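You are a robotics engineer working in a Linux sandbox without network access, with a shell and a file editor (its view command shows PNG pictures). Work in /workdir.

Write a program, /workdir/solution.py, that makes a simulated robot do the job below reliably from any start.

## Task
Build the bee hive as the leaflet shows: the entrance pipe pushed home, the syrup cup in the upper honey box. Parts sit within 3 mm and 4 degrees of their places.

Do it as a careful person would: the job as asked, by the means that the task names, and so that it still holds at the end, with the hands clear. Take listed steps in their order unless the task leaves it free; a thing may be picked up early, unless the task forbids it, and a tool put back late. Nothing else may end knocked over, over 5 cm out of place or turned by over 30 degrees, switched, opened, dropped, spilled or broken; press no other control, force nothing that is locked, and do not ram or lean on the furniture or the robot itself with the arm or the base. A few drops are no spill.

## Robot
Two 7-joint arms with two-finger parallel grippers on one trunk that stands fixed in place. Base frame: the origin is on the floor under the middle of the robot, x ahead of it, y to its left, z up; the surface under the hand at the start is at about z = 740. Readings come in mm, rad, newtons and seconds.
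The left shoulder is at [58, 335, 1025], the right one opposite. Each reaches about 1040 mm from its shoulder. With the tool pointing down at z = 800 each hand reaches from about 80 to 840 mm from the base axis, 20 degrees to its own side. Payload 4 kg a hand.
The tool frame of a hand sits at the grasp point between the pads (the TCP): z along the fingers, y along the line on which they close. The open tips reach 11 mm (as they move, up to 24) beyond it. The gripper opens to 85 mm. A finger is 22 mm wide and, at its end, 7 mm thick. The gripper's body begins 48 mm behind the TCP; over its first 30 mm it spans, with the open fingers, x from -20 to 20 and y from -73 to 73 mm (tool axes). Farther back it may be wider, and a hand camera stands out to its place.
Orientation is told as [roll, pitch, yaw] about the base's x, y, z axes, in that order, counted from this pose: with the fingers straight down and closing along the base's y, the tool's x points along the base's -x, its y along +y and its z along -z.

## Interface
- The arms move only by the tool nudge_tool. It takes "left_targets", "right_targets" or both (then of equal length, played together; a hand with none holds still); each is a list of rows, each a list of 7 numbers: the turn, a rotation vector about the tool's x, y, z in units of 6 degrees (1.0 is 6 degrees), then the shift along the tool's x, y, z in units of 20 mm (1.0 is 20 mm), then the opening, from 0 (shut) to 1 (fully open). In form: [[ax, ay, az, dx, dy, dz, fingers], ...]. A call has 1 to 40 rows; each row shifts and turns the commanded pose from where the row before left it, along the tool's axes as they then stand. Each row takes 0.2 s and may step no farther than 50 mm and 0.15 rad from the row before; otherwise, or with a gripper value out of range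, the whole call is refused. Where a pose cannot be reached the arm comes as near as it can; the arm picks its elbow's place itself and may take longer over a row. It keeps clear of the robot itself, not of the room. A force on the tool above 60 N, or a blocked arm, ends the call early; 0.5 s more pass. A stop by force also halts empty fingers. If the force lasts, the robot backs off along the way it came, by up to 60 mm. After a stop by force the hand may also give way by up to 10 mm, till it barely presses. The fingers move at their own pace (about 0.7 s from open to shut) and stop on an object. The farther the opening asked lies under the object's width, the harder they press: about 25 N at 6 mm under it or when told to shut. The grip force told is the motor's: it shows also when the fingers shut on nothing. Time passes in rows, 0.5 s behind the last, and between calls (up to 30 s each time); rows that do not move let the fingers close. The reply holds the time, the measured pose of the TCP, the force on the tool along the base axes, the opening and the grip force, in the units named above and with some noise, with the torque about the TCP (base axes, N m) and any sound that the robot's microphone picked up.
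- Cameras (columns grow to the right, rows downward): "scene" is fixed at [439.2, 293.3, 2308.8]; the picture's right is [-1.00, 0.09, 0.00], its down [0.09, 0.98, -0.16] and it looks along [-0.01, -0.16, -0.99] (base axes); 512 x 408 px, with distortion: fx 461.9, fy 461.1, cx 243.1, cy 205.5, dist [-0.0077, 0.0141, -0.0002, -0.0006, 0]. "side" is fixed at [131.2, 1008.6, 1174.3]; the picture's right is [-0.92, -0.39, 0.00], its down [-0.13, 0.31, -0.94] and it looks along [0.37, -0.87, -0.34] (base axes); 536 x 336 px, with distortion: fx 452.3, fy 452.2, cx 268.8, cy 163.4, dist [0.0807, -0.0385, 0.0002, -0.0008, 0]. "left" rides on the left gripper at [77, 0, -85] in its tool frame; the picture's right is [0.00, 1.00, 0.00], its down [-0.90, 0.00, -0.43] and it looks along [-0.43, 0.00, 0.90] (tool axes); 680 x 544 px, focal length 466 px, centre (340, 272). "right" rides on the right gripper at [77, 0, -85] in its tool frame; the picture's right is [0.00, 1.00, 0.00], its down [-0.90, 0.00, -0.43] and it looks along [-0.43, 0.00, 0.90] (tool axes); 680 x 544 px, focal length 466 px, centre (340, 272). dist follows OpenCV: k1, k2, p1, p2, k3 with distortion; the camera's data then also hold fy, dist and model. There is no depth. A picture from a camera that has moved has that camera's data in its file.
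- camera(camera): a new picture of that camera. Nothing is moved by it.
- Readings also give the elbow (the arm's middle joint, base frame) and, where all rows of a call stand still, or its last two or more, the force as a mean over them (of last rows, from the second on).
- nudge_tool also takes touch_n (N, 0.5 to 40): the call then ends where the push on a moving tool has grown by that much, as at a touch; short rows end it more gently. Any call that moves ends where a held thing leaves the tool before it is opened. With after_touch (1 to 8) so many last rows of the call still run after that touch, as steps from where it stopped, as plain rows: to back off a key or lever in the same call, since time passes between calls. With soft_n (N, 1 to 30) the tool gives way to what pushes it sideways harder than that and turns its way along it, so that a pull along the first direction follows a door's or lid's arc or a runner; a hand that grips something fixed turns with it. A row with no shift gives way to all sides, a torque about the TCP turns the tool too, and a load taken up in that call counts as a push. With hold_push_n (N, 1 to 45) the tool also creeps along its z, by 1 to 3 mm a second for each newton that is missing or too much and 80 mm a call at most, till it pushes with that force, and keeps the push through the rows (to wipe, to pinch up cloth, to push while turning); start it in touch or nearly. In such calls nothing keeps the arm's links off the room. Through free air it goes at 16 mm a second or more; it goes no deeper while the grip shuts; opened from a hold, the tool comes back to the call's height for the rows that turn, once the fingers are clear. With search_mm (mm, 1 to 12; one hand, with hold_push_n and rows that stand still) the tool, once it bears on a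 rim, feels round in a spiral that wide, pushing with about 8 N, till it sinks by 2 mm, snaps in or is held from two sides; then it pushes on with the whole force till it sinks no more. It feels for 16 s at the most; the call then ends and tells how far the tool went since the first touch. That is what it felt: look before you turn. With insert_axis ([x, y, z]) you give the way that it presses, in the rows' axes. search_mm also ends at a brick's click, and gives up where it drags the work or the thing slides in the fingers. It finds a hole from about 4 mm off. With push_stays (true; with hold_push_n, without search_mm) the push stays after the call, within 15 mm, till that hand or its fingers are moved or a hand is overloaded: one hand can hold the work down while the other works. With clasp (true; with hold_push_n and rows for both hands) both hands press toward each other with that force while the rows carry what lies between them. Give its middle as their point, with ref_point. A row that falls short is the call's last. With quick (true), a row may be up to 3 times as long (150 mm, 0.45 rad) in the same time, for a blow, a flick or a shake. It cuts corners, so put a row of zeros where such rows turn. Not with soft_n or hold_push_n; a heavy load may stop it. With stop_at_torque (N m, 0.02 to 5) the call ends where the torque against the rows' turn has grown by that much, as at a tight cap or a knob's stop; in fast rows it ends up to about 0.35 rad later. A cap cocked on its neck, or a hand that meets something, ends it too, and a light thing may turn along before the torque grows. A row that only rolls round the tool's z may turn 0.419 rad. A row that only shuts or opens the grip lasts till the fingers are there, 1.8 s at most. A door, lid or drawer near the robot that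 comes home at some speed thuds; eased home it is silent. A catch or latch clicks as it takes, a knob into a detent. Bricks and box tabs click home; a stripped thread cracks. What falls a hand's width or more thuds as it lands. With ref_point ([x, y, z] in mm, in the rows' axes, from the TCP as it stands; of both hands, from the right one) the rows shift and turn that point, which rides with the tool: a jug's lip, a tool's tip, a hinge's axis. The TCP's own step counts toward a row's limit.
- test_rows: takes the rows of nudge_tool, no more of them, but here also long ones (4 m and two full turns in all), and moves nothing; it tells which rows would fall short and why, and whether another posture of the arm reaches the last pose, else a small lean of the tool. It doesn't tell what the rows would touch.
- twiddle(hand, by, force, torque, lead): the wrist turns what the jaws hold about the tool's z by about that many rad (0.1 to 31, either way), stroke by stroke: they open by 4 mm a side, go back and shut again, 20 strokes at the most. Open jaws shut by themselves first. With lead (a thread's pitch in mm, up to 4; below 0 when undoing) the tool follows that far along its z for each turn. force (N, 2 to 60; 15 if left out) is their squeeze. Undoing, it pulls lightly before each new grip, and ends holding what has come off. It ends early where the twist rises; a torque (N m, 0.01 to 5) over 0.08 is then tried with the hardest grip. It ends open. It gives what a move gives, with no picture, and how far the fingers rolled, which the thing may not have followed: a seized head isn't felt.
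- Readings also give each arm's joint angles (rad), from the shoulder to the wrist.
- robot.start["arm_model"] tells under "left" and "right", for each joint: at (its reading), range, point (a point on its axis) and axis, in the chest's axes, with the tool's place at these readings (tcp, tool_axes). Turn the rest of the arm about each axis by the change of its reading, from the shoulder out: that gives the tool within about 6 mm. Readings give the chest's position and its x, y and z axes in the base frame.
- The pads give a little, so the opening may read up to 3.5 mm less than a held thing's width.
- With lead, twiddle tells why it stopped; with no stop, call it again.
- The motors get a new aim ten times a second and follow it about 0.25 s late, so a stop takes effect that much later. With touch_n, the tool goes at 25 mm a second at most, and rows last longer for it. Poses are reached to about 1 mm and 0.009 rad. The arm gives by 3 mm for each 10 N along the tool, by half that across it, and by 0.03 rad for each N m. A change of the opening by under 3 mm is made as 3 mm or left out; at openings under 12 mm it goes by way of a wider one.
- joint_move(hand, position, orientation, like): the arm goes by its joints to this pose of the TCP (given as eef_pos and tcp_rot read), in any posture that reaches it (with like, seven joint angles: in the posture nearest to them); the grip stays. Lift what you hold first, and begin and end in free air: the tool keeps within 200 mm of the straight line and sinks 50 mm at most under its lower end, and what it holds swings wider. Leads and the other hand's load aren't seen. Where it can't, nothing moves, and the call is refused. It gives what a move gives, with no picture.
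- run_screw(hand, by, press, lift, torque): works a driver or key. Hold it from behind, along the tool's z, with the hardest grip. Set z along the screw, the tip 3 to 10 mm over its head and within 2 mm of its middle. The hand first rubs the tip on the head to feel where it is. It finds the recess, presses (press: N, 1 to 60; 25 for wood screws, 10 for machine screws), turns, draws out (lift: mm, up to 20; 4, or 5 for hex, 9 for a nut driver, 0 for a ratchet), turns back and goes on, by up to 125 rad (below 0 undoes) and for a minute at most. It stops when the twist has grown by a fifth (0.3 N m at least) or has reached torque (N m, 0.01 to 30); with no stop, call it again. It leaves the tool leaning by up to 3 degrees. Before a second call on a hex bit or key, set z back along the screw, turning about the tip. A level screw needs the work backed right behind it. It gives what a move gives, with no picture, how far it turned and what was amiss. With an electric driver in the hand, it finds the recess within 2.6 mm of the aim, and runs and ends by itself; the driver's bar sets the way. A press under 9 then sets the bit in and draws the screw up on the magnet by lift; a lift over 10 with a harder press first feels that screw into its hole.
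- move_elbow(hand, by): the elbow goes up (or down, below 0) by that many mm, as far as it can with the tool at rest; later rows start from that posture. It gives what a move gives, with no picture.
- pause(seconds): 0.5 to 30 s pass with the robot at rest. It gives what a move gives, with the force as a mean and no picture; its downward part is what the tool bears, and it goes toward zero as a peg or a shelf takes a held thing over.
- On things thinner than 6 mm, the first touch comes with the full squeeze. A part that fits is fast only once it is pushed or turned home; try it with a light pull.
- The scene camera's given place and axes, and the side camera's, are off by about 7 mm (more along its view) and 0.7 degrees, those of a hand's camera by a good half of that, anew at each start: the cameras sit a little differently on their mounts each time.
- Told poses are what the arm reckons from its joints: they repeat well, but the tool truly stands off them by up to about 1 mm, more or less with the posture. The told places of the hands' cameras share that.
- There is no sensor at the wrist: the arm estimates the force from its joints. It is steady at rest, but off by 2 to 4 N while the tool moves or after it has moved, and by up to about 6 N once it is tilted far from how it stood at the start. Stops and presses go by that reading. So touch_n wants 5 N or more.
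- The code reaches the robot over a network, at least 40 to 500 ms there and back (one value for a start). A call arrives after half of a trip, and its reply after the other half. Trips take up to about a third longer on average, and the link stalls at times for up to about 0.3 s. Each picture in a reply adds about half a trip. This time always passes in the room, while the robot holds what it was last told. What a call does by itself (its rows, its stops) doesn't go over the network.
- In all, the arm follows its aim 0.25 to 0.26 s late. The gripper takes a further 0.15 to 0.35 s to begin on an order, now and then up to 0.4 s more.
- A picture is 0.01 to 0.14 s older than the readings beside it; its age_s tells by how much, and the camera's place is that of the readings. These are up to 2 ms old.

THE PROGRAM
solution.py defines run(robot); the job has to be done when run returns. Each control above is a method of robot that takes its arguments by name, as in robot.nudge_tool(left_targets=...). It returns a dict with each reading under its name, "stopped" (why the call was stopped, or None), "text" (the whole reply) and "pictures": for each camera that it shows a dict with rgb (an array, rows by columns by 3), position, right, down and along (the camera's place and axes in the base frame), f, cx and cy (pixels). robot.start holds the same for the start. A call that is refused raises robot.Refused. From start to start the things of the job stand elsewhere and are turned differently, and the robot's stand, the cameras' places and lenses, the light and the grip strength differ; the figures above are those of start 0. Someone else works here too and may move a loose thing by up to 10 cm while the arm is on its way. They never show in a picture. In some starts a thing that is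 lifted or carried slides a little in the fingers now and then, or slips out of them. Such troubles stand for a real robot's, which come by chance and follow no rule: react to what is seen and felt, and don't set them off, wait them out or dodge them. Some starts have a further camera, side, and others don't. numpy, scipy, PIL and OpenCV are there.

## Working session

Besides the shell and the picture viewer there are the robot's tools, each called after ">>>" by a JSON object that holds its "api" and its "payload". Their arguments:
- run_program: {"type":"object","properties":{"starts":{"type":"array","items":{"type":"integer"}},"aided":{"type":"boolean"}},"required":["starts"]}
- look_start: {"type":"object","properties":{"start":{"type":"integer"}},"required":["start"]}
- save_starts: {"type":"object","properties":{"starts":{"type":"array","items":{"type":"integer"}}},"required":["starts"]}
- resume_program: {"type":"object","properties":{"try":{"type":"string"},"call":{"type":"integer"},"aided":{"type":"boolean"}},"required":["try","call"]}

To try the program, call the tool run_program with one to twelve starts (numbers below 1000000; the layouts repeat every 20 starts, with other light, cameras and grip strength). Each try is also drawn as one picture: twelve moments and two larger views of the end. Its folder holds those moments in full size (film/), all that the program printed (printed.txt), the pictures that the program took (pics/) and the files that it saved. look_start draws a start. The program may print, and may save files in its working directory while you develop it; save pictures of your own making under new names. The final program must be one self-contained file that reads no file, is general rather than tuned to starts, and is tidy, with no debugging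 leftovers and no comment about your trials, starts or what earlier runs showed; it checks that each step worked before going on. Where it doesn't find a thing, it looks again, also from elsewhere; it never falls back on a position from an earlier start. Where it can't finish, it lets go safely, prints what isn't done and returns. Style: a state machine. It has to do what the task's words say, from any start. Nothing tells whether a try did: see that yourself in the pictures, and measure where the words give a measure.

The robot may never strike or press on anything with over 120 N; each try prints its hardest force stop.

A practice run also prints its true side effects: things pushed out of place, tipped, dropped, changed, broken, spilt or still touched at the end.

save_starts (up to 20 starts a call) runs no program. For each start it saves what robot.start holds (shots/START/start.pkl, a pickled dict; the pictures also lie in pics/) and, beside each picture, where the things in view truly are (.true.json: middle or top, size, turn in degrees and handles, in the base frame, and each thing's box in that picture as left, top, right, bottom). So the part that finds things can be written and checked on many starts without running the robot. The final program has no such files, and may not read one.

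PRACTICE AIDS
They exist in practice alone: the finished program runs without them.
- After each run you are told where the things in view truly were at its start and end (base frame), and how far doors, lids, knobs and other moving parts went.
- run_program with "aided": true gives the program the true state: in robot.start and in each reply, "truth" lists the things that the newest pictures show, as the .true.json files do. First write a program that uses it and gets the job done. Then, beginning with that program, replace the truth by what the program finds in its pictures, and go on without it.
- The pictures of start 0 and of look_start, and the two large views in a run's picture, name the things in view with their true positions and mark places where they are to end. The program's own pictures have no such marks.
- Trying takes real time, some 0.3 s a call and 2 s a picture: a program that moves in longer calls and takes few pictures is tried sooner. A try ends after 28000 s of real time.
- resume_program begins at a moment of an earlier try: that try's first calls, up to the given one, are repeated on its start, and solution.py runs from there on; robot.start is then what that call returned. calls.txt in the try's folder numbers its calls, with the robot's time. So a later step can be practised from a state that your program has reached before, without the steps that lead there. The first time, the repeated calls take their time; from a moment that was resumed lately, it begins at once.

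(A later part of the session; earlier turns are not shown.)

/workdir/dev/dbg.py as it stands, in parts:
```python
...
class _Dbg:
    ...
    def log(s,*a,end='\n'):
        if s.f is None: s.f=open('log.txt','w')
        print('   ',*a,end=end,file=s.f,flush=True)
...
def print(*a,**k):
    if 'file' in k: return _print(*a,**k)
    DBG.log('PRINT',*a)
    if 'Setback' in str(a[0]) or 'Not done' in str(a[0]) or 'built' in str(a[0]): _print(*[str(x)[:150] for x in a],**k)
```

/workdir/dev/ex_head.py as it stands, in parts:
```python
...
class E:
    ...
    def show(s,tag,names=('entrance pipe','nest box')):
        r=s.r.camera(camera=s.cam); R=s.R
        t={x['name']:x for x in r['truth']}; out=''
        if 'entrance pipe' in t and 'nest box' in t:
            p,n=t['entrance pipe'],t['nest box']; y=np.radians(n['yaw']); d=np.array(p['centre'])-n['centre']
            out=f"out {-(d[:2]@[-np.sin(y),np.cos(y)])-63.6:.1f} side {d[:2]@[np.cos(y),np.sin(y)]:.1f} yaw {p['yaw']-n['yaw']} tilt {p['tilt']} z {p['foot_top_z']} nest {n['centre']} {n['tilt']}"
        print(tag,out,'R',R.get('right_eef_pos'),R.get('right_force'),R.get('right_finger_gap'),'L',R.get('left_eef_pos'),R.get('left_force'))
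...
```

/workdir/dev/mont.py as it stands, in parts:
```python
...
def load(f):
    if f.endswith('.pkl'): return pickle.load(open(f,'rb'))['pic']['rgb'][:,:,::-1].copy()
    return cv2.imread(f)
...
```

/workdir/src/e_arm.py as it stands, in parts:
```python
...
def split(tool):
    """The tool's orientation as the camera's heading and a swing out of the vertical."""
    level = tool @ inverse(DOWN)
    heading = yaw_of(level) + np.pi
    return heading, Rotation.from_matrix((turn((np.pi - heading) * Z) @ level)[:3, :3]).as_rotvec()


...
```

```bash
cd /workdir && for d in runs/019_start*; do echo "$d: "; awk '/== push_home pipe/,/== (choose|recover)/' $d/log.txt | grep -E "aligned|N>|    verify|inhand" | sed 's/    </</g' | cut -c1-260; done
```

```text
runs/019_start1: 
    inhand pipe [-0.0 -0.3 -0.1 0.0 0.0 0.0] sup 0.63 n 98 true-est [1.4 -0.0 1.0] yaw -0.1 tilt 2
    inhand pipe [-0.2 0.2 0.6 -0.1 -0.0 0.0] sup 0.63 n 98 true-est [1.8 0.2 1.7] yaw -0.1 tilt 2
    aligned [-0.5 -0.8 0.4 -0.4 -0.0 -0.0] bias [-2.4 -1.8 3.4 0.5 -0.6 0.1]
<30.6 -1N><27.6 -1N><24.7 -0N><22.8 2N><22.7 6N><22.5 10N><22.9 13N><22.9 15N>    pic 38 held_pipe left call=135
    inhand pipe [-0.1 -0.1 0.8 -0.1 -0.1 0.1] sup 0.64 n 98 true-est [2.6 -0.1 2.2] yaw 0.5 tilt 2
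    inhand pipe [-0.1 -0.1 -0.1 -0.0 0.1 0.0] sup 0.65 n 98 true-est [1.7 0.5 1.9] yaw 0.5 tilt 2
    aligned [-0.4 -0.3 -0.1 -0.3 -0.1 -0.1] bias [-1.9 -1.7 3.4 0.4 -0.3 -0.1]
<31.0 -0N><27.3 0N><25.5 1N><25.6 7N><25.7 10N><25.7 14N><25.2 17N><25.3 19N><25.0 23N><21.3 26N>    pic 40 held_pipe left call=152
    inhand pipe [6.1 0.1 -0.0 0.3 -4.9 -0.4] sup 0.65 n 100 true-est [1.9 0.5 -0.2] yaw -0.3 tilt 7
    inhand pipe [-0.1 -0.2 0.5 -0.0 -0.2 -0.0] sup 0.63 n 88 true-est [1.6 0.6 0.8] yaw -0.5 tilt 3
    aligned [-0.6 -1.1 1.0 -0.3 0.1 0.1] bias [-3.4 -2.4 3.2 0.6 -0.5 0.2]
<33.7 3N><34.3 7N><33.9 9N><34.4 15N><33.5 18N><33.0 22N><31.0 24N><27.4 24N><24.7 24N><21.2 24N><17.9 23N><13.6 22N><12.3 25N><12.3 28N><12.2 32N><12.3 35N><12.3 35N><12.6 36N><12.7 37N><13.0 40N>    STOP left stopped in row 8 (left hand): the arm was blocked
<13.3 2N>    
    verify [0.4 3.2 0.5 4.1 0.8 1.4] 0.12 86 true-est [38.2 -6.5 -32.9] yaw -4.5 tilt 20
    verify [0.1 3.9 0.4 3.7 -9.1 -0.3] 0.13 84 true-est [38.9 -6.1 -33.1] yaw -2.9 tilt 20
runs/019_start10: 
    inhand pipe [0.2 0.4 0.1 -0.1 -1.0 -0.0] sup 0.64 n 69 true-est [0.5 -0.6 -0.5] yaw 0.7 tilt 1
    inhand pipe [0.3 0.1 0.3 -0.0 -1.0 0.0] sup 0.68 n 67 true-est [-0.2 -0.9 -0.3] yaw 0.1 tilt 0
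    aligned [-0.8 -0.2 0.5 -0.2 0.2 0.1] bias [1.9 -3.0 2.6 0.5 0.0 -0.1]
<30.5 1N><27.2 1N><24.7 1N><22.0 1N><19.0 2N><15.1 3N><12.2 4N><9.1 4N><6.8 3N><2.8 2N><1.1 3N><0.7 7N><1.0 11N>    
    verify [0.4 -1.1 0.3 3.7 -0.1 -0.0] 0.91 84 true-est [-0.3 -0.3 -2.0] yaw 0.1 tilt 4
runs/019_start11: 
    inhand pipe [-0.1 -0.3 0.5 -0.1 1.0 -0.1] sup 0.62 n 98 true-est [-0.7 -0.3 0.1] yaw -0.5 tilt 0
    inhand pipe [0.2 -0.1 -0.4 -0.0 -0.2 -0.2] sup 0.69 n 98 true-est [-0.5 -0.1 -0.6] yaw -0.7 tilt 0
    aligned [-0.2 0.2 0.3 0.2 0.0 0.2] bias [0.3 1.0 -0.3 -0.0 0.1 0.1]
<29.4 2N><26.7 1N><23.0 1N><20.7 2N><17.8 2N><14.5 2N><11.8 2N><8.1 2N><5.6 0N><2.3 2N><0.5 4N><0.4 6N><0.6 10N><0.8 15N><0.4 17N><0.2 22N>    
    verify [0.0 -1.0 0.4 3.5 -2.3 -0.9] 0.86 103 true-est [0.4 0.1 -1.8] yaw -0.3 tilt 4
runs/019_start12: 
    inhand pipe [0.1 0.2 0.4 -0.1 -0.5 -0.2] sup 0.67 n 92 true-est [-0.8 -0.0 -0.3] yaw -0.1 tilt 1
    inhand pipe [-0.1 -0.3 -0.3 -0.0 -0.2 0.0] sup 0.81 n 78 true-est [-0.4 0.2 -0.3] yaw -0.0 tilt 1
    aligned [-0.3 0.7 0.1 0.1 -0.3 -0.5] bias [2.1 -1.3 -1.1 0.1 0.2 -0.2]
<28.9 -0N><26.0 -1N><23.6 -1N><20.2 -1N><17.0 -0N><14.6 -1N><11.0 -1N><7.7 -1N><4.6 -1N><1.4 -1N><-0.9 -1N><-0.9 3N><-0.7 6N><-1.1 10N>    
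    verify [-0.6 -1.1 0.4 4.1 0.4 -0.2] 0.93 84 true-est [-0.4 -0.2 -0.8] yaw -0.3 tilt 4
runs/019_start13: 
    inhand pipe [0.1 0.1 0.6 -0.0 -0.0 -0.1] sup 0.70 n 94 true-est [-0.7 -0.2 -1.9] yaw -0.5 tilt 1
    inhand pipe [0.1 0.1 0.0 -0.0 0.3 0.1] sup 0.71 n 94 true-est [0.1 -0.4 -2.0] yaw -0.4 tilt 1
    aligned [-0.5 -0.0 -0.1 0.2 0.2 0.2] bias [-1.1 -2.0 -0.6 0.4 0.2 -0.2]
<30.2 0N><27.6 -0N><24.3 1N><22.2 2N><18.9 1N><16.6 1N><13.2 0N><9.9 1N><7.4 1N><3.8 1N><1.6 1N><1.2 5N><1.1 9N>    
    verify [0.1 -1.1 0.2 3.5 -0.5 -0.4] 0.89 85 true-est [-0.3 -0.8 -2.8] yaw 0.3 tilt 4
runs/019_start3: 
    inhand pipe [-0.1 0.1 0.5 0.0 -0.4 -0.0] sup 0.43 n 94 true-est [0.8 -0.6 -2.4] yaw 0.1 tilt 4
    inhand pipe [-0.4 0.1 0.6 0.1 1.7 -0.0] sup 0.44 n 94 true-est [0.2 -0.6 -1.4] yaw -0.4 tilt 5
    aligned [0.2 -0.2 -0.0 0.1 0.1 -0.2] bias [0.3 0.0 -0.6 0.2 0.2 -0.2]
<30.5 1N><27.2 -0N><24.4 1N><21.4 0N><18.4 3N><15.7 3N><12.5 2N><9.7 2N><6.8 3N><3.9 2N><0.9 1N><-0.9 6N><-1.0 7N><-1.6 10N>    
    verify [-0.5 -1.5 0.4 3.7 0.4 -0.3] 0.86 84 true-est [-0.3 -0.2 -0.8] yaw 0.3 tilt 4
runs/019_start4: 
    inhand pipe [-0.1 0.1 0.2 0.0 -0.2 0.2] sup 0.79 n 76 true-est [-0.5 0.0 0.6] yaw 0.0 tilt 1
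    inhand pipe [-0.1 0.1 -0.2 0.1 -0.2 0.1] sup 0.83 n 75 true-est [-0.7 0.2 -0.1] yaw 0.7 tilt 2
    aligned [-0.0 0.3 0.6 -0.1 -0.1 0.1] bias [1.2 -0.6 0.2 -0.2 -0.2 -0.2]
<29.6 4N><26.8 0N><23.6 1N><21.1 2N><17.6 3N><14.7 3N><12.1 1N><8.6 2N><5.6 3N><2.9 1N><-0.0 1N><-1.0 5N><-1.0 7N><-1.0 12N>    
    verify [-0.3 -1.5 0.6 3.4 -0.1 -0.8] 0.76 84 true-est [-0.2 0.3 -1.4] yaw 0.1 tilt 4
runs/019_start5: 
    inhand pipe [-0.5 0.1 -0.4 0.0 1.4 0.0] sup 0.62 n 70 true-est [-1.1 -0.8 -0.6] yaw 0.3 tilt 2
    inhand pipe [0.5 -0.1 -0.1 0.0 -1.7 0.0] sup 0.70 n 73 true-est [-2.2 -1.1 0.8] yaw 0.5 tilt 0
    aligned [-0.3 -0.0 0.8 -0.0 0.2 -0.2] bias [1.2 -2.8 1.6 0.2 -0.1 -0.2]
<29.7 1N><26.7 2N><24.0 1N><21.0 0N><17.7 1N><14.7 1N><12.1 1N><9.3 0N><5.7 -1N><3.0 0N><-0.4 1N><-1.4 3N><-1.4 8N><-1.8 10N>    
    verify [0.2 -1.3 0.4 3.7 -0.6 0.1] 0.89 84 true-est [0.8 -0.9 -1.7] yaw -0.0 tilt 4
runs/019_start6: 
    inhand pipe [-0.3 0.0 -0.5 -0.1 0.9 0.1] sup 0.72 n 71 true-est [-2.2 1.1 0.9] yaw -0.2 tilt 1
    inhand pipe [-0.1 -0.4 -0.5 0.0 -0.1 0.0] sup 0.76 n 68 true-est [-1.7 1.7 1.4] yaw -0.6 tilt 0
    aligned [0.2 0.2 0.3 0.1 -0.2 0.0] bias [0.5 1.1 -1.8 -0.2 -0.0 -0.1]
<29.4 1N><26.6 1N><23.4 1N><20.6 2N><17.8 2N><14.8 2N><11.8 3N><8.7 3N><5.6 3N><2.7 3N><0.2 3N><-1.9 5N><-2.0 9N><-1.9 11N>    
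    verify [-0.8 -1.0 0.3 3.7 1.5 0.1] 0.71 94 true-est [-0.1 0.9 -1.1] yaw 0.3 tilt 4
runs/019_start7: 
    inhand pipe [-1.8 -0.3 5.8 0.2 4.9 -0.3] sup 0.78 n 83 true-est [-1.8 0.3 -3.4] yaw -0.2 tilt 7
    inhand pipe [0.2 0.3 0.6 -0.1 -0.2 -0.0] sup 0.69 n 88 true-est [-2.1 -0.3 -0.2] yaw -0.2 tilt 2
    aligned [0.1 -1.1 0.5 -0.2 -0.0 -0.2] bias [0.6 0.5 -0.6 -0.1 -0.4 -0.4]
<30.9 -0N><27.9 0N><25.1 1N><21.5 -0N><18.8 -0N><15.8 -0N><13.1 1N><10.2 2N><7.8 3N><4.2 3N><1.3 3N><-1.4 3N><-1.6 6N><-1.5 8N><-1.5 11N>    
    verify [-0.3 -2.5 0.2 3.7 1.4 -0.0] 0.8 86 true-est [0.2 0.1 -1.6] yaw 0.8 tilt 4
    verify [-0.5 -2.4 0.0 3.7 2.2 0.2] 0.69 96 true-est [0.3 0.1 -1.5] yaw 0.5 tilt 4
    inhand pipe [0.8 -0.1 0.4 0.0 -2.0 0.0] sup 0.64 n 84 true-est [-0.5 -0.3 -1.7] yaw -1.2 tilt 3
<-0.4 2N><-0.5 6N><-0.7 9N><-0.4 12N><-0.5 15N><-0.6 19N>    
    verify [0.1 -2.9 0.1 3.8 3.7 0.5] 0.87 94 true-est [-0.3 -0.1 -2.4] yaw -0.1 tilt 5
    verify [0.2 -2.9 0.0 3.6 3.3 0.3] 0.74 104 true-est [-0.4 0.2 -2.8] yaw 0.0 tilt 5
    inhand pipe [1.1 0.2 0.9 -0.0 -2.7 0.0] sup 0.62 n 84 true-est [-0.4 -0.1 -0.2] yaw 0.6 tilt 4
<0.0 3N><-0.1 7N><-0.1 10N><0.2 14N><0.1 16N><0.1 22N><-0.5 25N><-0.6 28N>    
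    verify [-0.1 -2.7 0.1 4.5 -11.2 -0.2] 0.84 104 true-est [0.1 -0.9 -4.1] yaw -0.1 tilt 12
    verify [0.0 -2.7 0.2 4.2 -11.4 -0.4] 0.88 104 true-est [-0.0 -0.8 -4.2] yaw 0.0 tilt 12
    inhand pipe [0.1 -0.1 0.0 -0.1 -0.7 0.0] sup 0.61 n 84 true-est [1.1 -0.5 -1.0] yaw -0.2 tilt 2
<0.9 4N><1.4 7N><1.2 11N><0.8 13N><1.3 18N><1.1 21N><0.7 26N><0.4 29N><0.3 30N><0.3 30N><0.4 30N><0.3 30N>    
    verify [-0.0 -1.9 0.1 3.6 -1.2 -0.1] 0.87 94 true-est [0.5 -0.6 -1.0] yaw 0.4 tilt 4
runs/019_start8: 
    inhand pipe [-0.3 -0.3 0.2 0.0 0.9 0.1] sup 0.67 n 94 true-est [0.2 -0.3 -0.0] yaw 0.3 tilt 2
    inhand pipe [-0.0 0.0 -0.5 0.0 0.2 0.0] sup 0.64 n 94 true-est [0.5 -0.2 0.4] yaw 0.4 tilt 1
    aligned [0.4 0.0 0.5 -0.3 0.3 0.0] bias [-2.1 1.4 2.8 0.3 -0.6 0.1]
<30.1 0N><27.5 1N><23.8 0N><21.3 0N><17.8 -0N><14.9 -0N><12.2 -1N><9.4 0N><6.7 -0N><3.6 1N><0.4 2N><-0.2 4N><-0.3 7N><-0.4 10N>    
    verify [-0.1 -0.9 0.2 3.7 0.1 -0.1] 0.91 84 true-est [0.2 -0.4 -0.7] yaw -0.3 tilt 4
runs/019_start9: 
    inhand pipe [-0.2 0.2 -0.6 -0.0 0.4 -0.1] sup 0.64 n 89 true-est [-0.2 0.8 -1.7] yaw 0.1 tilt 2
    inhand pipe [-0.1 -0.0 -0.1 -0.1 0.0 -0.1] sup 0.64 n 89 true-est [-0.4 0.3 -1.9] yaw -0.0 tilt 1
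    aligned [-0.2 0.2 0.3 0.1 0.2 -0.0] bias [0.3 0.5 1.0 -0.2 -0.0 -0.1]
<30.3 0N><26.8 -0N><25.7 3N><20.1 1N><19.1 0N><15.0 1N><11.7 1N><9.1 2N><6.4 3N><4.8 4N><4.2 6N><1.7 8N><1.9 11N><1.9 15N><1.8 18N>    
    verify [0.3 -1.0 0.3 3.9 0.1 -0.1] 0.88 84 true-est [-0.7 0.3 -1.8] yaw 0.3 tilt 4
```

```bash
cd /workdir && for d in runs/019_start*; do echo "$d: "; awk '/== pick pipe/,/== (bring|brace|recover)/' $d/log.txt | grep -E "fit pipe|gap|inhand" | cut -c1-160; done; cat dev/ex_head.py
```

```text
runs/019_start1: 
    fit pipe [0.1 -0.2 -0.1 0.0 -0.0 0.1] sup 0.87 p 0.87 n 98 true-est [-1.0 0.3 -0.1] yaw -0.6 tilt 0
    gap 24.0 F [-0.  0.  1.] [0.0 0.2 -0.6 0.0 -0.1 0.1]
    inhand pipe [0.2 0.2 0.7 -0.0 -1.0 -0.1] sup 0.64 n 94 true-est [-0.1 0.5 0.1] yaw -0.6 tilt 0
    fit pipe [-2.4 -0.1 -0.0 0.0 -0.0 -0.2] sup 0.05 p 0.02 n 104 true-est [71.7 -27.1 -0.3] yaw 14.2 tilt 0
    fit pipe [-0.3 0.2 0.2 0.0 0.0 -0.8] sup 0.71 p 0.71 n 104 true-est [0.5 0.6 0.4] yaw 0.2 tilt 0
    gap 24.0 F [-1. -0. -0.] [0.5 -0.2 -1.0 -0.1 -0.2 -0.1]
    inhand pipe [-1.6 0.2 0.9 0.2 2.1 0.0] sup 0.64 n 98 true-est [1.5 0.3 2.1] yaw 0.1 tilt 0
runs/019_start10: 
    fit pipe [-0.4 0.0 -0.4 0.0 -0.0 0.1] sup 0.76 p 0.76 n 94 true-est [-0.3 1.3 -0.4] yaw 0.1 tilt 0
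    gap 24.0 F [0. 0. 3.] [-0.2 -0.2 -0.7 0.1 0.3 0.0]
    inhand pipe [-0.5 0.2 -0.2 -0.0 1.3 -0.0] sup 0.57 n 84 true-est [-1.5 1.7 -0.7] yaw 0.2 tilt 1
runs/019_start11: 
    fit pipe [-0.3 -0.1 -0.4 0.0 -0.0 -0.2] sup 0.83 p 0.83 n 96 true-est [-0.2 1.3 -0.5] yaw 0.3 tilt 0
    gap 23.9 F [1. 0. 0.] [0.3 -0.2 -0.3 -0.1 -0.2 0.1]
    inhand pipe [-0.6 0.8 1.2 0.4 -1.4 -0.1] sup 0.83 n 74 true-est [0.6 -0.2 0.2] yaw 0.4 tilt 0
    fit pipe [-0.1 -0.1 -0.2 0.0 -0.0 0.2] sup 0.89 p 0.89 n 98 true-est [-0.2 1.0 -0.8] yaw -0.4 tilt 0
    gap 23.9 F [-1. -2.  2.] [0.1 0.2 -0.7 0.2 0.0 -0.3]
    inhand pipe [0.2 -0.1 0.5 0.1 -1.0 -0.1] sup 0.65 n 94 true-est [0.3 1.5 -0.9] yaw 0.2 tilt 0
    fit pipe [0.1 -0.3 0.0 0.0 -0.0 0.1] sup 0.87 p 0.87 n 105 true-est [0.6 0.6 -1.0] yaw -0.5 tilt 0
    gap 23.9 F [ 1. -3.  0.] [-0.1 0.3 -0.0 -0.2 0.1 0.1]
    inhand pipe [-0.2 0.2 0.5 0.1 -0.4 -0.1] sup 0.61 n 98 true-est [0.1 1.0 -0.4] yaw -0.4 tilt 0
runs/019_start12: 
    fit pipe [0.3 0.4 -0.2 0.0 -0.0 -0.0] sup 0.87 p 0.87 n 96 true-est [0.7 -0.2 -0.3] yaw -0.5 tilt 0
    gap 23.9 F [ 1. -0.  0.] [-0.6 0.1 0.3 -0.1 0.1 0.2]
    inhand pipe [0.1 -0.4 0.7 -0.0 -0.6 -0.0] sup 0.74 n 77 true-est [0.2 -1.1 -0.1] yaw -0.4 tilt 0
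runs/019_start13: 
    fit pipe [-0.1 -0.2 -0.1 0.0 -0.0 -0.3] sup 0.88 p 0.88 n 98 true-est [0.6 0.5 -1.5] yaw 0.5 tilt 0
    gap 24.1 F [ 0. -0.  0.] [-0.2 -0.3 0.2 -0.1 0.2 -0.2]
    inhand pipe [0.2 0.0 -0.3 0.0 -0.6 -0.2] sup 0.67 n 94 true-est [-0.2 0.3 -1.7] yaw 0.1 tilt 0
runs/019_start3: 
    fit pipe [-0.7 -0.1 0.2 0.0 -0.0 -0.2] sup 0.66 p 0.66 n 91 true-est [-0.6 -1.3 0.3] yaw -0.2 tilt 0
    gap 24.0 F [-1.  0. -2.] [0.2 0.3 -0.3 -0.0 0.1 0.2]
    inhand pipe [0.5 0.0 -2.4 -0.1 5.0 0.3] sup 0.48 n 106 true-est [1.3 -1.6 -2.2] yaw 0.3 tilt 4
    fit pipe [-0.5 -0.2 0.1 0.0 0.0 -0.2] sup 0.71 p 0.71 n 98 true-est [0.5 -1.4 0.3] yaw 0.4 tilt 0
    gap 24.0 F [ 0.  1. -1.] [0.2 -0.2 0.4 0.1 -0.1 -0.2]
    inhand pipe [0.2 -0.0 0.3 0.0 -1.4 -0.0] sup 0.47 n 94 true-est [1.1 -0.5 -0.1] yaw 0.2 tilt 0
runs/019_start4: 
    fit pipe [-0.1 0.1 -0.2 0.0 -0.0 0.3] sup 0.81 p 0.81 n 96 true-est [-0.8 0.8 0.1] yaw 0.3 tilt 0
    gap 23.9 F [2. 1. 1.] [0.1 0.0 -0.1 0.1 -0.3 -0.2]
    inhand pipe [0.5 0.5 0.6 -0.0 -1.3 -0.0] sup 0.65 n 76 true-est [0.2 1.2 0.4] yaw 0.1 tilt 0
runs/019_start5: 
    fit pipe [-0.0 -0.4 -0.2 0.0 0.0 -0.2] sup 0.87 p 0.87 n 92 true-est [-0.5 -1.4 -0.5] yaw 0.4 tilt 0
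    gap 24.1 F [-0. -0.  0.] [0.1 0.2 0.1 -0.0 -0.2 0.1]
    inhand pipe [-0.9 0.3 2.2 -0.1 -1.7 0.3] sup 0.77 n 80 true-est [-1.2 0.2 0.6] yaw 0.6 tilt 0
runs/019_start6: 
    fit pipe [-0.2 0.3 -0.2 0.0 -0.0 -0.0] sup 0.82 p 0.82 n 94 true-est [-1.2 1.0 0.5] yaw 0.7 tilt 0
    gap 23.9 F [-1.  1.  0.] [0.4 0.1 0.0 0.2 0.1 0.1]
    inhand pipe [-0.6 -0.4 1.7 0.0 -1.0 -0.5] sup 0.75 n 78 true-est [-0.0 -0.6 1.8] yaw -0.7 tilt 0
runs/019_start7: 
    fit pipe [-0.2 -0.0 -0.3 0.0 0.0 0.3] sup 0.90 p 0.90 n 96 true-est [-0.4 -0.1 -0.8] yaw -0.2 tilt 0
    gap 24.0 F [-2.  1.  1.] [-0.1 0.1 -0.5 0.0 0.1 -0.1]
    inhand pipe [0.0 0.0 0.6 0.1 -0.6 0.1] sup 0.64 n 90 true-est [-0.3 0.4 -0.4] yaw -0.2 tilt 0
    fit pipe [0.0 -0.0 0.0 0.0 0.0 0.0] sup 0.80 p 0.80 n 84 true-est [0.4 0.5 -1.9] yaw 0.8 tilt 4
    gap 24.0 F [-1.  1. -3.] [0.2 -0.1 -0.3 0.0 0.1 0.0]
    fit pipe [0.0 0.7 0.0 0.0 0.0 0.0] sup 0.84 p 0.84 n 84 true-est [-0.3 -1.4 -1.8] yaw 0.4 tilt 5
    gap 24.0 F [-1.  1. -1.] [0.0 -0.3 -0.2 0.2 -0.1 0.1]
    fit pipe [-0.0 -0.3 0.0 0.0 0.0 0.0] sup 0.87 p 0.87 n 103 true-est [0.2 -0.9 -3.8] yaw -0.3 tilt 12
    gap 24.0 F [ 0.  1. -0.] [0.5 -0.3 -0.2 0.1 -0.3 0.1]
runs/019_start8: 
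    fit pipe [0.4 -0.1 -0.0 0.0 0.0 -0.2] sup 0.88 p 0.88 n 98 true-est [0.9 -0.3 -0.1] yaw -0.1 tilt 0
    gap 24.1 F [1. 1. 1.] [0.3 0.4 -0.0 -0.3 -0.0 -0.3]
    inhand pipe [0.1 0.2 0.5 0.1 -1.1 0.2] sup 0.66 n 94 true-est [0.0 0.1 0.1] yaw -0.2 tilt 0
runs/019_start9: 
    fit pipe [-0.1 0.1 0.1 -0.0 -0.0 -0.0] sup 0.82 p 0.82 n 102 true-est [0.5 0.5 -0.5] yaw 0.2 tilt 0
    gap 24.2 F [1. 2. 2.] [0.2 -0.2 -0.7 -0.2 -0.1 -0.3]
    inhand pipe [-0.1 0.1 -0.2 -0.0 0.1 -0.3] sup 0.62 n 98 true-est [0.2 -0.2 -0.9] yaw -0.3 tilt 0
    fit pipe [-0.5 0.2 -0.2 0.0 -0.0 0.2] sup 0.85 p 0.85 n 96 true-est [-0.4 0.4 -0.4] yaw 0.3 tilt 0
    gap 24.2 F [1. 1. 0.] [-0.1 -0.2 -0.7 0.2 -0.1 -0.3]
    inhand pipe [0.3 -0.0 0.4 -0.1 -1.4 -0.0] sup 0.68 n 90 true-est [-0.4 0.3 -0.5] yaw -0.0 tilt 0
import numpy as np
from scipy.spatial.transform import Rotation as Ro
class E:
    def __init__(s,robot,op): s.r=robot; s.R=dict(robot.start); s.op=op; s.cam='right'
    def rot(s,h): return Ro.from_euler('xyz',s.R[h+'_tcp_rot']).as_matrix()@np.diag([-1,1,-1.])
    def mv(s,n=2,**k):
        a={}; o={x:k.pop(x) for x in list(k) if x not in('left','right')}
        for h,v in k.items():
            d=np.array(v[:3],float)@s.rot(h)/20/n; w=(np.array(v[3:],float)@s.rot(h)/6/n) if len(v)>3 else np.zeros(3)
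            a[h+'_targets']=[[*map(float,w),*map(float,d),s.op[h]/85]]*n+[[0,0,0,0,0,0,s.op[h]/85]]
        r=s.r.nudge_tool(**a,**o); s.R.update(r)
        if r['stopped']: print('STOP',r['stopped'][:80])
        for l in r['text'].split('\n'):
            if 'heard' in l: print(l)
    def show(s,tag,names=('entrance pipe','nest box')):
        r=s.r.camera(camera=s.cam); R=s.R
        t={x['name']:x for x in r['truth']}; out=''
        if 'entrance pipe' in t and 'nest box' in t:
            p,n=t['entrance pipe'],t['nest box']; y=np.radians(n['yaw']); d=np.array(p['centre'])-n['centre']
            out=f"out {-(d[:2]@[-np.sin(y),np.cos(y)])-63.6:.1f} side {d[:2]@[np.cos(y),np.sin(y)]:.1f} yaw {p['yaw']-n['yaw']} tilt {p['tilt']} z {p['foot_top_z']} nest {n['centre']} {n['tilt']}"
        print(tag,out,'R',R.get('right_eef_pos'),R.get('right_force'),R.get('right_finger_gap'),'L',R.get('left_eef_pos'),R.get('left_force'))
    def brief(s):
        r=s.r.camera(camera=s.cam); t={x['name']:x for x in r['truth']}
        p,n=t['entrance pipe'],t['nest box']; y=np.radians(n['yaw']); d=np.array(p['centre'])-n['centre']
        return f"[o{-(d[:2]@[-np.sin(y),np.cos(y)])-63.6:.1f} y{p['yaw']-n['yaw']:.0f} t{p['tilt']} h{p['foot_top_z'][1]-p['foot_top_z'][0]:.0f}]"
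```

```bash
cd /workdir && sed -n 40,130p runs/019_start7/log.txt | grep -v "^ *$" | sed 's/    </</g' | cut -c1-200; sed -n 95,118p runs/019_start7/calls.txt | cut -c1-220
```

```text
== choose  t=138.1 call=60 cpu=28
    plan pipe right 1.36 True [  0. -10.   0.] True
== inspect pipe t=138.1 call=60 cpu=28
    pic 21 at_nest right call=63
    fit nest [0.2 0.1 -0.5 0.0 0.0 -0.0] sup 0.83 p 0.83 n 348 true-est [-0.7 0.6 -0.1] yaw -0.4 tilt 0
    pic 22 at_pipe right call=65
    fit pipe [1.3 -3.4 -0.0 0.0 -0.0 0.7] sup 0.78 p 0.78 n 117 true-est [-0.7 -0.1 -1.0] yaw 0.0 tilt 0
    plan pipe right 1.33 True [  0. -10.   0.] True
== pick pipe t=154.7 call=65 cpu=29
    pic 23 over_pipe right call=67
    fit pipe [-0.2 -0.0 -0.3 0.0 0.0 0.3] sup 0.90 p 0.90 n 96 true-est [-0.4 -0.1 -0.8] yaw -0.2 tilt 0
    gap 24.0 F [-2.  1.  1.] [-0.1 0.1 -0.5 0.0 0.1 -0.1]
    pic 24 held_pipe right call=75
    inhand pipe [0.0 0.0 0.6 0.1 -0.6 0.1] sup 0.64 n 90 true-est [-0.3 0.4 -0.4] yaw -0.2 tilt 0
== bring pipe t=168.0 call=75 cpu=29
== brace pipe t=178.1 call=77 cpu=29
    pic 25 over_nest left call=79
    fit nest [-0.3 -0.4 1.2 0.0 -0.1 0.1] sup 0.79 p 0.79 n 247 true-est [-0.3 0.2 -1.3] yaw -0.5 tilt 0
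    gap 18.0 F [ 0.  2. -0.] [-0.3 0.5 -0.6 -0.0 -0.2 -0.2]
== push_home pipe t=191.4 call=85 cpu=29
    pic 26 held_pipe right call=86
    inhand pipe [-1.8 -0.3 5.8 0.2 4.9 -0.3] sup 0.78 n 83 true-est [-1.8 0.3 -3.4] yaw -0.2 tilt 7
    fit nest [0.9 0.3 -0.6 -0.1 -0.0 0.2] sup 0.85 p 0.85 n 53 true-est [-0.8 0.2 -0.8] yaw 0.3 tilt 0
    pic 27 held_pipe right call=89
    inhand pipe [0.2 0.3 0.6 -0.1 -0.2 -0.0] sup 0.69 n 88 true-est [-2.1 -0.3 -0.2] yaw -0.2 tilt 2
    fit nest [0.7 -1.4 -0.7 0.0 0.0 0.1] sup 0.66 p 0.66 n 15 true-est [1.0 0.1 -0.6] yaw 0.4 tilt 0
    aligned [0.1 -1.1 0.5 -0.2 -0.0 -0.2] bias [0.6 0.5 -0.6 -0.1 -0.4 -0.4]
<30.9 -0N><27.9 0N><25.1 1N><21.5 -0N><18.8 -0N><15.8 -0N><13.1 1N><10.2 2N><7.8 3N><4.2 3N><1.3 3N><-1.4 3N><-1.6 6N><-1.5 8N><-1.5 11N>    
== release pipe t=224.6 call=110 cpu=29
== verify pipe t=227.6 call=112 cpu=29
    detour 17
    detour 30
    pic 28 at_pipe right call=115
    fit nest [0.4 2.2 -0.7 -0.0 0.1 -0.1] sup 0.84 p 0.84 n 354 true-est [-0.6 0.3 -0.6] yaw -0.3 tilt 0
    verify [-0.3 -2.5 0.2 3.7 1.4 -0.0] 0.8 86 true-est [0.2 0.1 -1.6] yaw 0.8 tilt 4
    pic 29 at_pipe right call=117
    fit nest [0.2 -0.3 0.0 -0.0 0.1 0.0] sup 0.88 p 0.88 n 307 true-est [-0.4 0.5 -0.7] yaw -0.3 tilt 0
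    verify [-0.5 -2.4 0.0 3.7 2.2 0.2] 0.69 96 true-est [0.3 0.1 -1.5] yaw 0.5 tilt 4
    PRINT Setback: the entrance pipe does not sit right
== recover pipe t=237.7 call=117 cpu=30
== choose pipe t=237.7 call=117 cpu=30
    pic 30 at_pipe left call=120
    fit pipe [0.5 -1.0 -0.7 0.0 0.0 -0.1] sup 0.80 p 0.80 n 96 true-est [0.9 0.7 -2.2] yaw 0.7 tilt 4
    plan pipe right 0.62 True [ -0. -20.   0.] True
== inspect pipe t=248.0 call=120 cpu=31
    pic 31 at_nest right call=123
    fit nest [-0.0 -0.2 -0.2 0.1 0.0 -0.1] sup 0.80 p 0.80 n 342 true-est [-0.1 0.5 -0.4] yaw -0.2 tilt 0
    pic 32 at_pipe right call=125
    fit pipe [-0.1 0.6 -0.2 0.0 0.0 -0.1] sup 0.87 p 0.87 n 86 true-est [0.3 0.5 -1.9] yaw 0.8 tilt 4
    plan pipe right 0.62 True [ -0. -20.   0.] True
== pick pipe t=262.2 call=125 cpu=31
    pic 33 over_pipe right call=127
    fit pipe [0.0 -0.0 0.0 0.0 0.0 0.0] sup 0.80 p 0.80 n 84 true-est [0.4 0.5 -1.9] yaw 0.8 tilt 4
    gap 24.0 F [-1.  1. -3.] [0.2 -0.1 -0.3 0.0 0.1 0.0]
== brace pipe t=272.8 call=132 cpu=31
    pic 34 over_nest left call=134
    fit nest [-0.1 -0.3 0.8 0.0 -0.1 0.6] sup 0.76 p 0.76 n 244 true-est [0.2 -0.6 -1.2] yaw 0.2 tilt 0
    gap 18.0 F [0. 1. 0.] [0.6 -0.2 -0.2 0.2 -0.3 0.0]
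== push_home pipe t=286.4 call=140 cpu=32
    pic 35 held_pipe right call=141
    inhand pipe [0.8 -0.1 0.4 0.0 -2.0 0.0] sup 0.64 n 84 true-est [-0.5 -0.3 -1.7] yaw -1.2 tilt 3
    fit nest [0.6 0.7 -0.1 0.0 0.0 -0.4] sup 0.94 p 0.94 n 38 true-est [-0.6 0.0 -1.1] yaw 0.6 tilt 0
<-0.4 2N><-0.5 6N><-0.7 9N><-0.4 12N><-0.5 15N><-0.6 19N>    
== release pipe t=303.1 call=152 cpu=32
== verify pipe t=307.2 call=155 cpu=32
    detour 29
    detour 39
    pic 36 at_pipe right call=159
    fit nest [3.0 6.4 -0.9 -0.0 0.0 0.4] sup 0.84 p 0.84 n 317 true-est [-0.4 0.2 -0.4] yaw 0.4 tilt 0
    verify [0.1 -2.9 0.1 3.8 3.7 0.5] 0.87 94 true-est [-0.3 -0.1 -2.4] yaw -0.1 tilt 5
    pic 37 at_pipe right call=161
    fit nest [0.1 -0.0 0.5 0.0 0.1 0.0] sup 0.87 p 0.87 n 301 true-est [-0.4 0.4 -0.9] yaw 0.4 tilt 0
    verify [0.2 -2.9 0.0 3.6 3.3 0.3] 0.74 104 true-est [-0.4 0.2 -2.8] yaw 0.0 tilt 5
    PRINT Setback: the entrance pipe does not sit right
== recover pipe t=317.8 call=161 cpu=32
== choose pipe t=317.8 call=161 cpu=32
95 200.4 s nudge_tool
96 202.0 s nudge_tool
97 203.4 s nudge_tool
98 204.8 s nudge_tool
99 206.2 s nudge_tool
100 207.7 s nudge_tool
101 209.1 s nudge_tool
102 210.5 s nudge_tool
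103 211.9 s nudge_tool
104 213.4 s nudge_tool
105 214.8 s nudge_tool
106 216.2 s nudge_tool
107 217.8 s nudge_tool
108 219.4 s nudge_tool
109 220.5 s nudge_tool
110 221.9 s nudge_tool
111 223.5 s nudge_tool
112 224.6 s nudge_tool
113 226.0 s nudge_tool
114 227.6 s nudge_tool
115 233.2 s nudge_tool
116 235.6 s nudge_tool
117 235.7 s camera
118 237.7 s nudge_tool
```

```bash
cd /workdir && cat > dev/drift.py <<'E'
import sys,glob,pickle,re,numpy as np
for d in sorted(sum([glob.glob('/workdir/runs/'+a) for a in sys.argv[1:]],[])):
    L=open(d+'/log.txt').read().split('\n')
    b=[eval(l.strip()[6:]) for l in L if l.strip().startswith('built')]
    if not b or not b[-1]: continue
    hands=[]
    for l in L:
        m=re.match(r'\s+plan (\w+) (\w+)',l)
        if m: last=m.group(2)[0]
        if 'is in place' in l and 'pipe' not in l and 'cup' not in l: hands.append(last)
    b=b[-1]; f=[x for x in b if x[0]=='hive ' and x[1][2]<770][0]; y=np.radians(f[2])
    c=np.array(f[1][:2])+17.5*np.array([-np.sin(y),np.cos(y)])
    s=sorted([x for x in b if x is not f and x[0] not in('entra','syrup')],key=lambda x:x[1][2])
    print(d[-11:],f[2],''.join(hands),' '.join(f"({x[1][0]-c[0]:.1f},{x[1][1]-c[1]:.1f},{(x[2]-f[2]+90)%180-90})" for x in s))
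E
python3 dev/drift.py '019_*'; awk '/== set_down/,/== choose/' runs/019_start10/log.txt | grep -E "==|aligned|left |verify" | cut -c1-170
```

```text
/019_start1 97 l (0.4,0.1,0)
019_start10 -97 lrrllr (0.6,-0.9,0) (1.6,-0.9,0) (1.6,-1.9,0) (2.6,-1.9,0) (2.6,-2.9,0) (2.6,-1.9,0)
019_start11 -7 lrrllr (-0.1,0.6,0) (-0.1,0.6,1) (0.9,-0.4,1) (0.9,-0.4,1) (0.9,-1.4,1) (0.9,-1.4,1)
019_start12 -93 lrlllr (1.5,0.9,0) (0.5,0.9,0) (0.5,1.9,0) (0.5,2.9,0) (-0.5,2.9,0) (-0.5,2.9,0)
019_start13 -179 lrrllr (-0.3,0.5,0) (0.7,0.5,0) (0.7,1.5,0) (1.7,0.5,-1) (1.7,1.5,-1) (2.7,1.5,-1)
/019_start3 124 lrlllr (-0.5,-1.2,0) (-0.5,-1.2,0) (0.5,-1.2,0) (1.5,-1.2,1) (1.5,-1.2,1) (1.5,-1.2,0)
/019_start4 -101 lrlllr (0.8,-0.7,0) (0.8,-0.7,-1) (0.8,-1.7,-1) (1.8,-2.7,0) (0.8,-3.7,0) (0.8,-3.7,0)
/019_start5 -88 lrlrlr (0.5,0.4,0) (1.5,1.4,0) (1.5,1.4,0) (2.5,1.4,0) (3.5,1.4,0) (3.5,1.4,0)
/019_start6 -90 lrlrlr (0.5,1.0,0) (0.5,1.0,0) (1.5,1.0,0) (1.5,1.0,0) (1.5,2.0,-1) (2.5,-0.0,0)
/019_start7 -87 lrll (-0.5,0.1,1) (-0.5,0.1,1) (0.5,0.1,1) (0.5,-0.9,1)
/019_start8 -177 lrrrlr (-0.9,0.5,0) (-0.9,0.5,0) (-0.9,1.5,0) (0.1,0.5,0) (-0.9,0.5,0) (-0.9,0.5,0)
/019_start9 94 lrrllr (0.5,-0.8,0) (1.5,-0.8,0) (1.5,-0.8,1) (0.5,-1.8,0) (0.5,-1.8,0) (0.5,-1.8,0)
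== set_down nest t=173.4 call=67 cpu=29
    aligned [0.5 0.5 18.4 0.1 0.0 0.0] bias [-0.5 -1.6 1.7 0.3 0.0 -0.1]
    left 0.9 F [-3.  5.  9.]
== release nest t=181.4 call=71 cpu=29
== verify nest t=186.5 call=74 cpu=29
    pic 28 at_nest left call=77
    verify [0.9 0.9 0.3 0.2 -0.1 -0.1] 0.78 379 true-est [-0.4 1.4 -0.6] yaw 0.2 tilt 0
== choose  t=190.2 call=77 cpu=29
== set_down brood t=335.3 call=146 cpu=31
    aligned [-0.3 0.8 17.8 -0.1 -0.1 -0.1] bias [-1.3 2.5 3.0 -0.2 -0.2 -0.2]
    left 0.2 F [-1. -2.  5.]
== release brood t=343.6 call=150 cpu=31
== verify brood t=348.6 call=153 cpu=31
    verify [0.3 0.8 -0.4 -0.0 -0.6 -0.1] 0.71 384 true-est [-0.8 1.1 0.5] yaw 0.2 tilt 0
== choose  t=352.2 call=156 cpu=32
== set_down honey t=383.1 call=173 cpu=32
    aligned [0.1 0.2 18.0 0.1 0.1 -0.4] bias [0.9 -0.4 -0.1 -0.0 -0.1 -0.0]
    left 0.2 F [-1. -1.  6.]
== release honey t=391.2 call=177 cpu=32
== verify honey t=396.1 call=180 cpu=32
    verify [0.3 0.5 0.8 -0.5 -0.2 -0.0] 0.8 292 true-est [-1.5 0.8 -1.2] yaw 0.3 tilt 0
== choose  t=399.8 call=183 cpu=32
== set_down honey t=436.8 call=200 cpu=33
    aligned [0.3 0.1 18.2 -0.3 -0.4 0.3] bias [-1.7 -0.9 1.7 0.3 0.2 0.2]
    left 0.7 F [-2.  1.  7.]
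== release honey t=445.1 call=204 cpu=33
== verify honey t=450.2 call=207 cpu=33
    pic 54 at_honey left call=210
    verify [0.6 0.4 0.0 0.2 0.0 -0.3] 0.81 292 true-est [0.3 1.0 -0.4] yaw 0.5 tilt 0
== choose  t=453.9 call=210 cpu=33
== set_down cup t=492.9 call=226 cpu=41
    aligned [0.1 -0.4 10.4 -0.1 0.1 0.4] bias [-2.4 0.0 2.0 0.1 0.0 0.0]
    left 0.4 F [-1.  2.  8.]
== release cup t=501.0 call=230 cpu=41
== verify cup t=506.0 call=233 cpu=41
    pic 60 at_cup left call=235
    verify [0.4 0.4 0.8 0.0 -0.0 0.0] 0.94 75 true-est [0.8 0.4 -1.0] yaw -107.1 tilt 0
== choose  t=507.8 call=235 cpu=41
== set_down cover t=540.7 call=251 cpu=42
    aligned [0.7 -0.0 18.4 -0.1 -0.1 0.3] bias [-2.3 0.5 2.6 0.3 0.0 -0.0]
    left -0.1 F [-2.  0.  8.]
== release cover t=548.8 call=255 cpu=42
== verify cover t=554.0 call=258 cpu=42
    pic 66 at_cover left call=261
    verify [0.8 0.6 -0.1 0.5 -0.2 -0.2] 0.88 165 true-est [0.2 0.8 -0.4] yaw -0.3 tilt 0
== choose  t=557.4 call=261 cpu=42
== set_down roof t=598.5 call=278 cpu=43
    aligned [-0.3 -0.2 17.4 0.1 0.2 -0.1] bias [-0.8 -0.6 -1.0 0.3 -0.0 -0.1]
    left 8.0 F [-0. -0. 17.]
    aligned [0.3 0.4 18.1 -0.3 -0.0 -0.1] bias [-0.5 -0.6 -0.7 0.0 -0.5 -0.2]
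    left 1.9 F [-3. -1.  8.]
== release roof t=616.5 call=288 cpu=43
== verify roof t=621.5 call=291 cpu=43
    verify [0.5 0.5 1.1 0.7 -0.2 0.6] 0.85 240 true-est [-1.0 1.2 -0.4] yaw 0.1 tilt 0
== choose  t=625.0 call=294 cpu=43
```

```bash
cd /workdir && grep -B12 -A4 "falls short of its" runs/019_start11/log.txt | grep -v "^ *$" | cut -c1-260; grep -h "PRINT Setback" runs/019_start*/log.txt | sort | uniq -c; grep -h "would fall short" runs/019_start*/log.txt | sed 's/.*(row [0-9]*: //' | cut -c1-40 | sort | uniq -c; python3 - <<'E'
import pickle,glob,numpy as np
Q={'left':[],'right':[]}
for f in glob.glob('/workdir/runs/019_start*/v*.pkl'):
    p=pickle.load(open(f,'rb')); Q[p['hand']].append(p['read'][p['hand']+'_joint angles'])
for h in Q: print(h); print(np.percentile(Q[h],[0,1,5,50,95,99,100],axis=0).round(2))
s=pickle.load(open(glob.glob('/workdir/shots/*/start.pkl')[0],'rb'))
print(s['arm_model']['left']['range']); print(s['arm_model']['left']['axis']); print(s['arm_model']['left']['point'],s['arm_model']['left']['at'])
E
```

```text
    inhand pipe [0.2 -0.1 0.5 0.1 -1.0 -0.1] sup 0.65 n 94 true-est [0.3 1.5 -0.9] yaw 0.2 tilt 0
== bring pipe t=251.5 call=99 cpu=45
== brace pipe t=258.7 call=100 cpu=45
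    detour -42
    detour -17
    : [-196.8, -72.0, 1236.1]
right hand out of reach, approached as far as the arm can: row 1 (row 1: the arm would meet the robot's body; short by 36.0 mm and 0.035 rad)
right joints allow a turn about the tool's z of: [0.0, 0.0]
chest position: [-0.1, -0.0, 1024.8]
chest axes: [[1.0, 0.0, 0.0], [0.0, [-0.808, -1.031, -0.892, 2.232, -0.71, 1.22, -0.061]
    PRINT Setback: the right hand falls short of its place
== recover pipe t=264.1 call=102 cpu=45
== put_aside pipe t=264.1 call=102 cpu=45
      1     PRINT Setback: the brood box is not where it was
      4     PRINT Setback: the entrance pipe does not sit right
      1     PRINT Setback: the entrance pipe is not where it was
      1     PRINT Setback: the honey box is not where it was
      8     PRINT Setback: the inner cover does not hang in the hand as it should
      1     PRINT Setback: the left hand falls short of its place
      6     PRINT Setback: the nest box is not to be found
      1     PRINT Setback: the nest box is not where it was
      1     PRINT Setback: the other hand has to take over
      1     PRINT Setback: the right hand falls short of its place
      1     PRINT Setback: the right hand was stopped: stopped in row 4 (right hand): the held thing left the tool; the commanded pose is now the measured one
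      1     PRINT Setback: the right hand was stopped: stopped in row 6 (right hand): the held thing left the tool; the commanded pose is now the measured one
      8 joint 1 at its end (1 is at the shoulder
left
[[-3.03 -1.42 -2.77  0.38 -1.39  0.16 -2.5 ]
 [-2.95 -1.4  -2.69  0.58 -1.36  0.59 -2.34]
 [-2.56 -0.79 -2.3   0.89 -0.72  0.75 -2.  ]
 [ 0.05  0.66 -0.7   1.25  0.41  1.27 -0.09]
 [ 0.73  1.08  0.15  2.02  0.91  1.65  2.02]
 [ 1.07  1.18  0.77  2.11  1.06  1.9   2.74]
 [ 1.13  1.29  1.04  2.27  1.37  1.92  2.94]]
right
[[-1.02  0.03 -1.48  0.53 -0.43  0.43 -2.49]
 [-0.88  0.05 -1.33  0.58 -0.26  0.5  -2.19]
 [-0.7   0.27 -1.15  0.86 -0.13  0.64 -2.1 ]
 [ 0.1   0.64 -0.53  1.33  0.37  1.21 -0.45]
 [ 0.62  1.12  0.18  2.02  1.03  1.65  1.78]
 [ 1.    1.24  0.37  2.19  1.28  1.91  2.14]
 [ 1.69  1.3   0.95  2.35  1.33  1.92  2.46]]
[[-3.05433, 3.05433], [-2.19911, 2.19911], [-3.05433, 3.05433], [0.03491, 2.53073], [-3.05433, 3.05433], [-2.04204, 2.04204], [-3.05433, 3.05433]]
[[0.0, 0.0, -1.0], [0.8411, 0.5409, 0.0], [0.226, -0.3514, 0.9085], [-0.2967, 0.8635, 0.4079], [0.8983, 0.3973, -0.1875], [-0.4041, 0.9147, 0.0018], [0.0027, 0.0032, -1.0]]
[[60.0, 330.0, -128.4], [64.5, 332.9, 0.0], [117.4, 262.4, 191.1], [166.9, 183.0, 379.7], [356.0, 260.3, 338.0], [451.3, 302.2, 318.1], [451.8, 302.6, 150.7]] [0.9992, 0.4311, 1.35158, 1.67796, -0.42638, 1.37846, -2.7269]
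```

```bash
cd /workdir && grep -l "left the tool\|has left the hand" runs/*/log.txt; for f in $(grep -l "left the tool\|has left the hand" runs/*/log.txt); do echo $f; grep -v "^ *$" $f | grep -B4 -A9 "STOP.*left the tool" | cut -c1-170; done
```

```text
runs/012_start2/log.txt
runs/019_start3/log.txt
runs/019_start5/log.txt
runs/012_start2/log.txt
    gap 18.1 F [ 0. -0.  3.] [-0.1 0.2 0.1 0.1 -0.1 0.0]
    pic 61 held_honey left call=251
    inhand honey [0.1 -0.3 -0.2 0.1 -0.2 -0.1] sup 0.75 n 161 true-est [-0.8 -0.1 -1.6] yaw -0.2 tilt 0
== bring honey t=474.0 call=251 cpu=34
    STOP left stopped in row 11 (left hand): the held thing left the tool; the commanded pose is now the measured one
    TEXT heard: thud
    PRINT Setback: the left hand was stopped: stopped in row 11 (left hand): the held thing left the tool; the commanded pose is now the measured one
== recover honey t=477.0 call=252 cpu=34
== choose honey t=480.3 call=254 cpu=34
    pic 62 at_honey left call=256
    fit honey [-2.3 -6.3 0.2 0.0 -0.0 -5.8] sup 0.25 q 0.04 n 275 true-est [26.8 24.6 -0.1] yaw -1.6 tilt 0
    search honey [(array([535., 160., 741.]), np.float64(0.49))]
    pic 63 at_honey left call=258
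    fit honey [0.1 -0.2 0.4 -0.0 0.0 0.1] sup 0.83 q 0.69 n 292 true-est [0.5 0.2 -1.2] yaw -0.4 tilt 0
runs/019_start3/log.txt
    gap 18.0 F [1. 1. 0.] [-0.2 -1.1 0.0 0.1 -0.2 0.2]
    pic 67 held_roof right call=283
    inhand roof [-0.4 0.0 -2.7 -0.1 -0.1 -0.1] sup 0.64 n 221 true-est [0.4 -0.3 -2.9] yaw 0.2 tilt 0
== bring roof t=518.0 call=283 cpu=66
    STOP right stopped in row 6 (right hand): the held thing left the tool; the commanded pose is now the measured one
    PRINT Setback: the right hand was stopped: stopped in row 6 (right hand): the held thing left the tool; the commanded pose is now the measured one
== recover roof t=519.8 call=284 cpu=66
== choose roof t=522.8 call=286 cpu=66
    pic 68 at_roof right call=289
    fit roof [-9.6 2.5 -0.2 -0.0 -0.0 -4.3] sup 0.09 p 0.09 n 250 true-est [5.0 -41.6 0.6] yaw -11.7 tilt 0
    search roof [(array([ 573., -342.,  739.]), np.float64(0.39))]
    pic 69 at_roof right call=291
    fit roof [-0.3 0.2 0.1 -0.1 -0.3 -0.0] sup 0.83 p 0.83 n 241 true-est [0.9 -0.2 0.8] yaw 0.0 tilt 0
    plan roof right 0.04 True [0. 0. 0.] False
runs/019_start5/log.txt
== pick roof t=502.7 call=274 cpu=45
    pic 66 over_roof right call=276
    fit roof [-0.4 -0.0 0.6 0.0 -0.0 0.0] sup 0.84 p 0.84 n 193 true-est [-0.8 -0.2 -0.8] yaw -179.8 tilt 0
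    gap 18.1 F [-0. -0.  2.] [-1.2 -0.7 -0.6 0.1 -0.1 0.1]
    STOP right stopped in row 4 (right hand): the held thing left the tool; the commanded pose is now the measured one
    PRINT Setback: the right hand was stopped: stopped in row 4 (right hand): the held thing left the tool; the commanded pose is now the measured one
== recover roof t=514.4 call=282 cpu=45
== choose roof t=517.5 call=284 cpu=45
    pic 67 at_roof right call=287
    fit roof [-6.5 -0.5 -0.5 -0.0 0.0 0.7] sup 0.80 p 0.80 n 246 true-est [-1.1 -0.3 -0.3] yaw -179.5 tilt 0
    plan roof right 0.56 True [ -0. -20.   0.] False
== inspect roof t=520.1 call=287 cpu=45
    pic 68 at_cover right call=289
    fit cover [-0.2 0.4 -0.3 0.0 0.0 -0.0] sup 0.85 p 0.85 n 165 true-est [-1.1 -0.5 -0.4] yaw 0.1 tilt 0
```

```bash
cd /workdir && sed -n 152,164p runs/019_start7/calls.txt | cut -c1-120; cp solution.py /tmp/sol_keep.py; cat dev/ex_head.py > solution.py; cat >> solution.py <<'E'

def run(robot):
    e=E(robot,{'left':6,'right':12}); e.cam='right'
    e.show('now'); print(e.R['left_finger_gap'], e.R['left_tcp_rot'], e.R['right_tcp_rot'])
E
```

```text
152 299.1 s nudge_tool
153 300.5 s nudge_tool
154 302.1 s nudge_tool
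155 303.1 s nudge_tool
156 304.1 s nudge_tool
157 305.6 s nudge_tool
158 307.2 s nudge_tool
159 312.8 s nudge_tool
160 313.8 s nudge_tool
161 315.7 s nudge_tool
162 315.8 s camera
163 317.8 s nudge_tool
164 317.9 s camera
```

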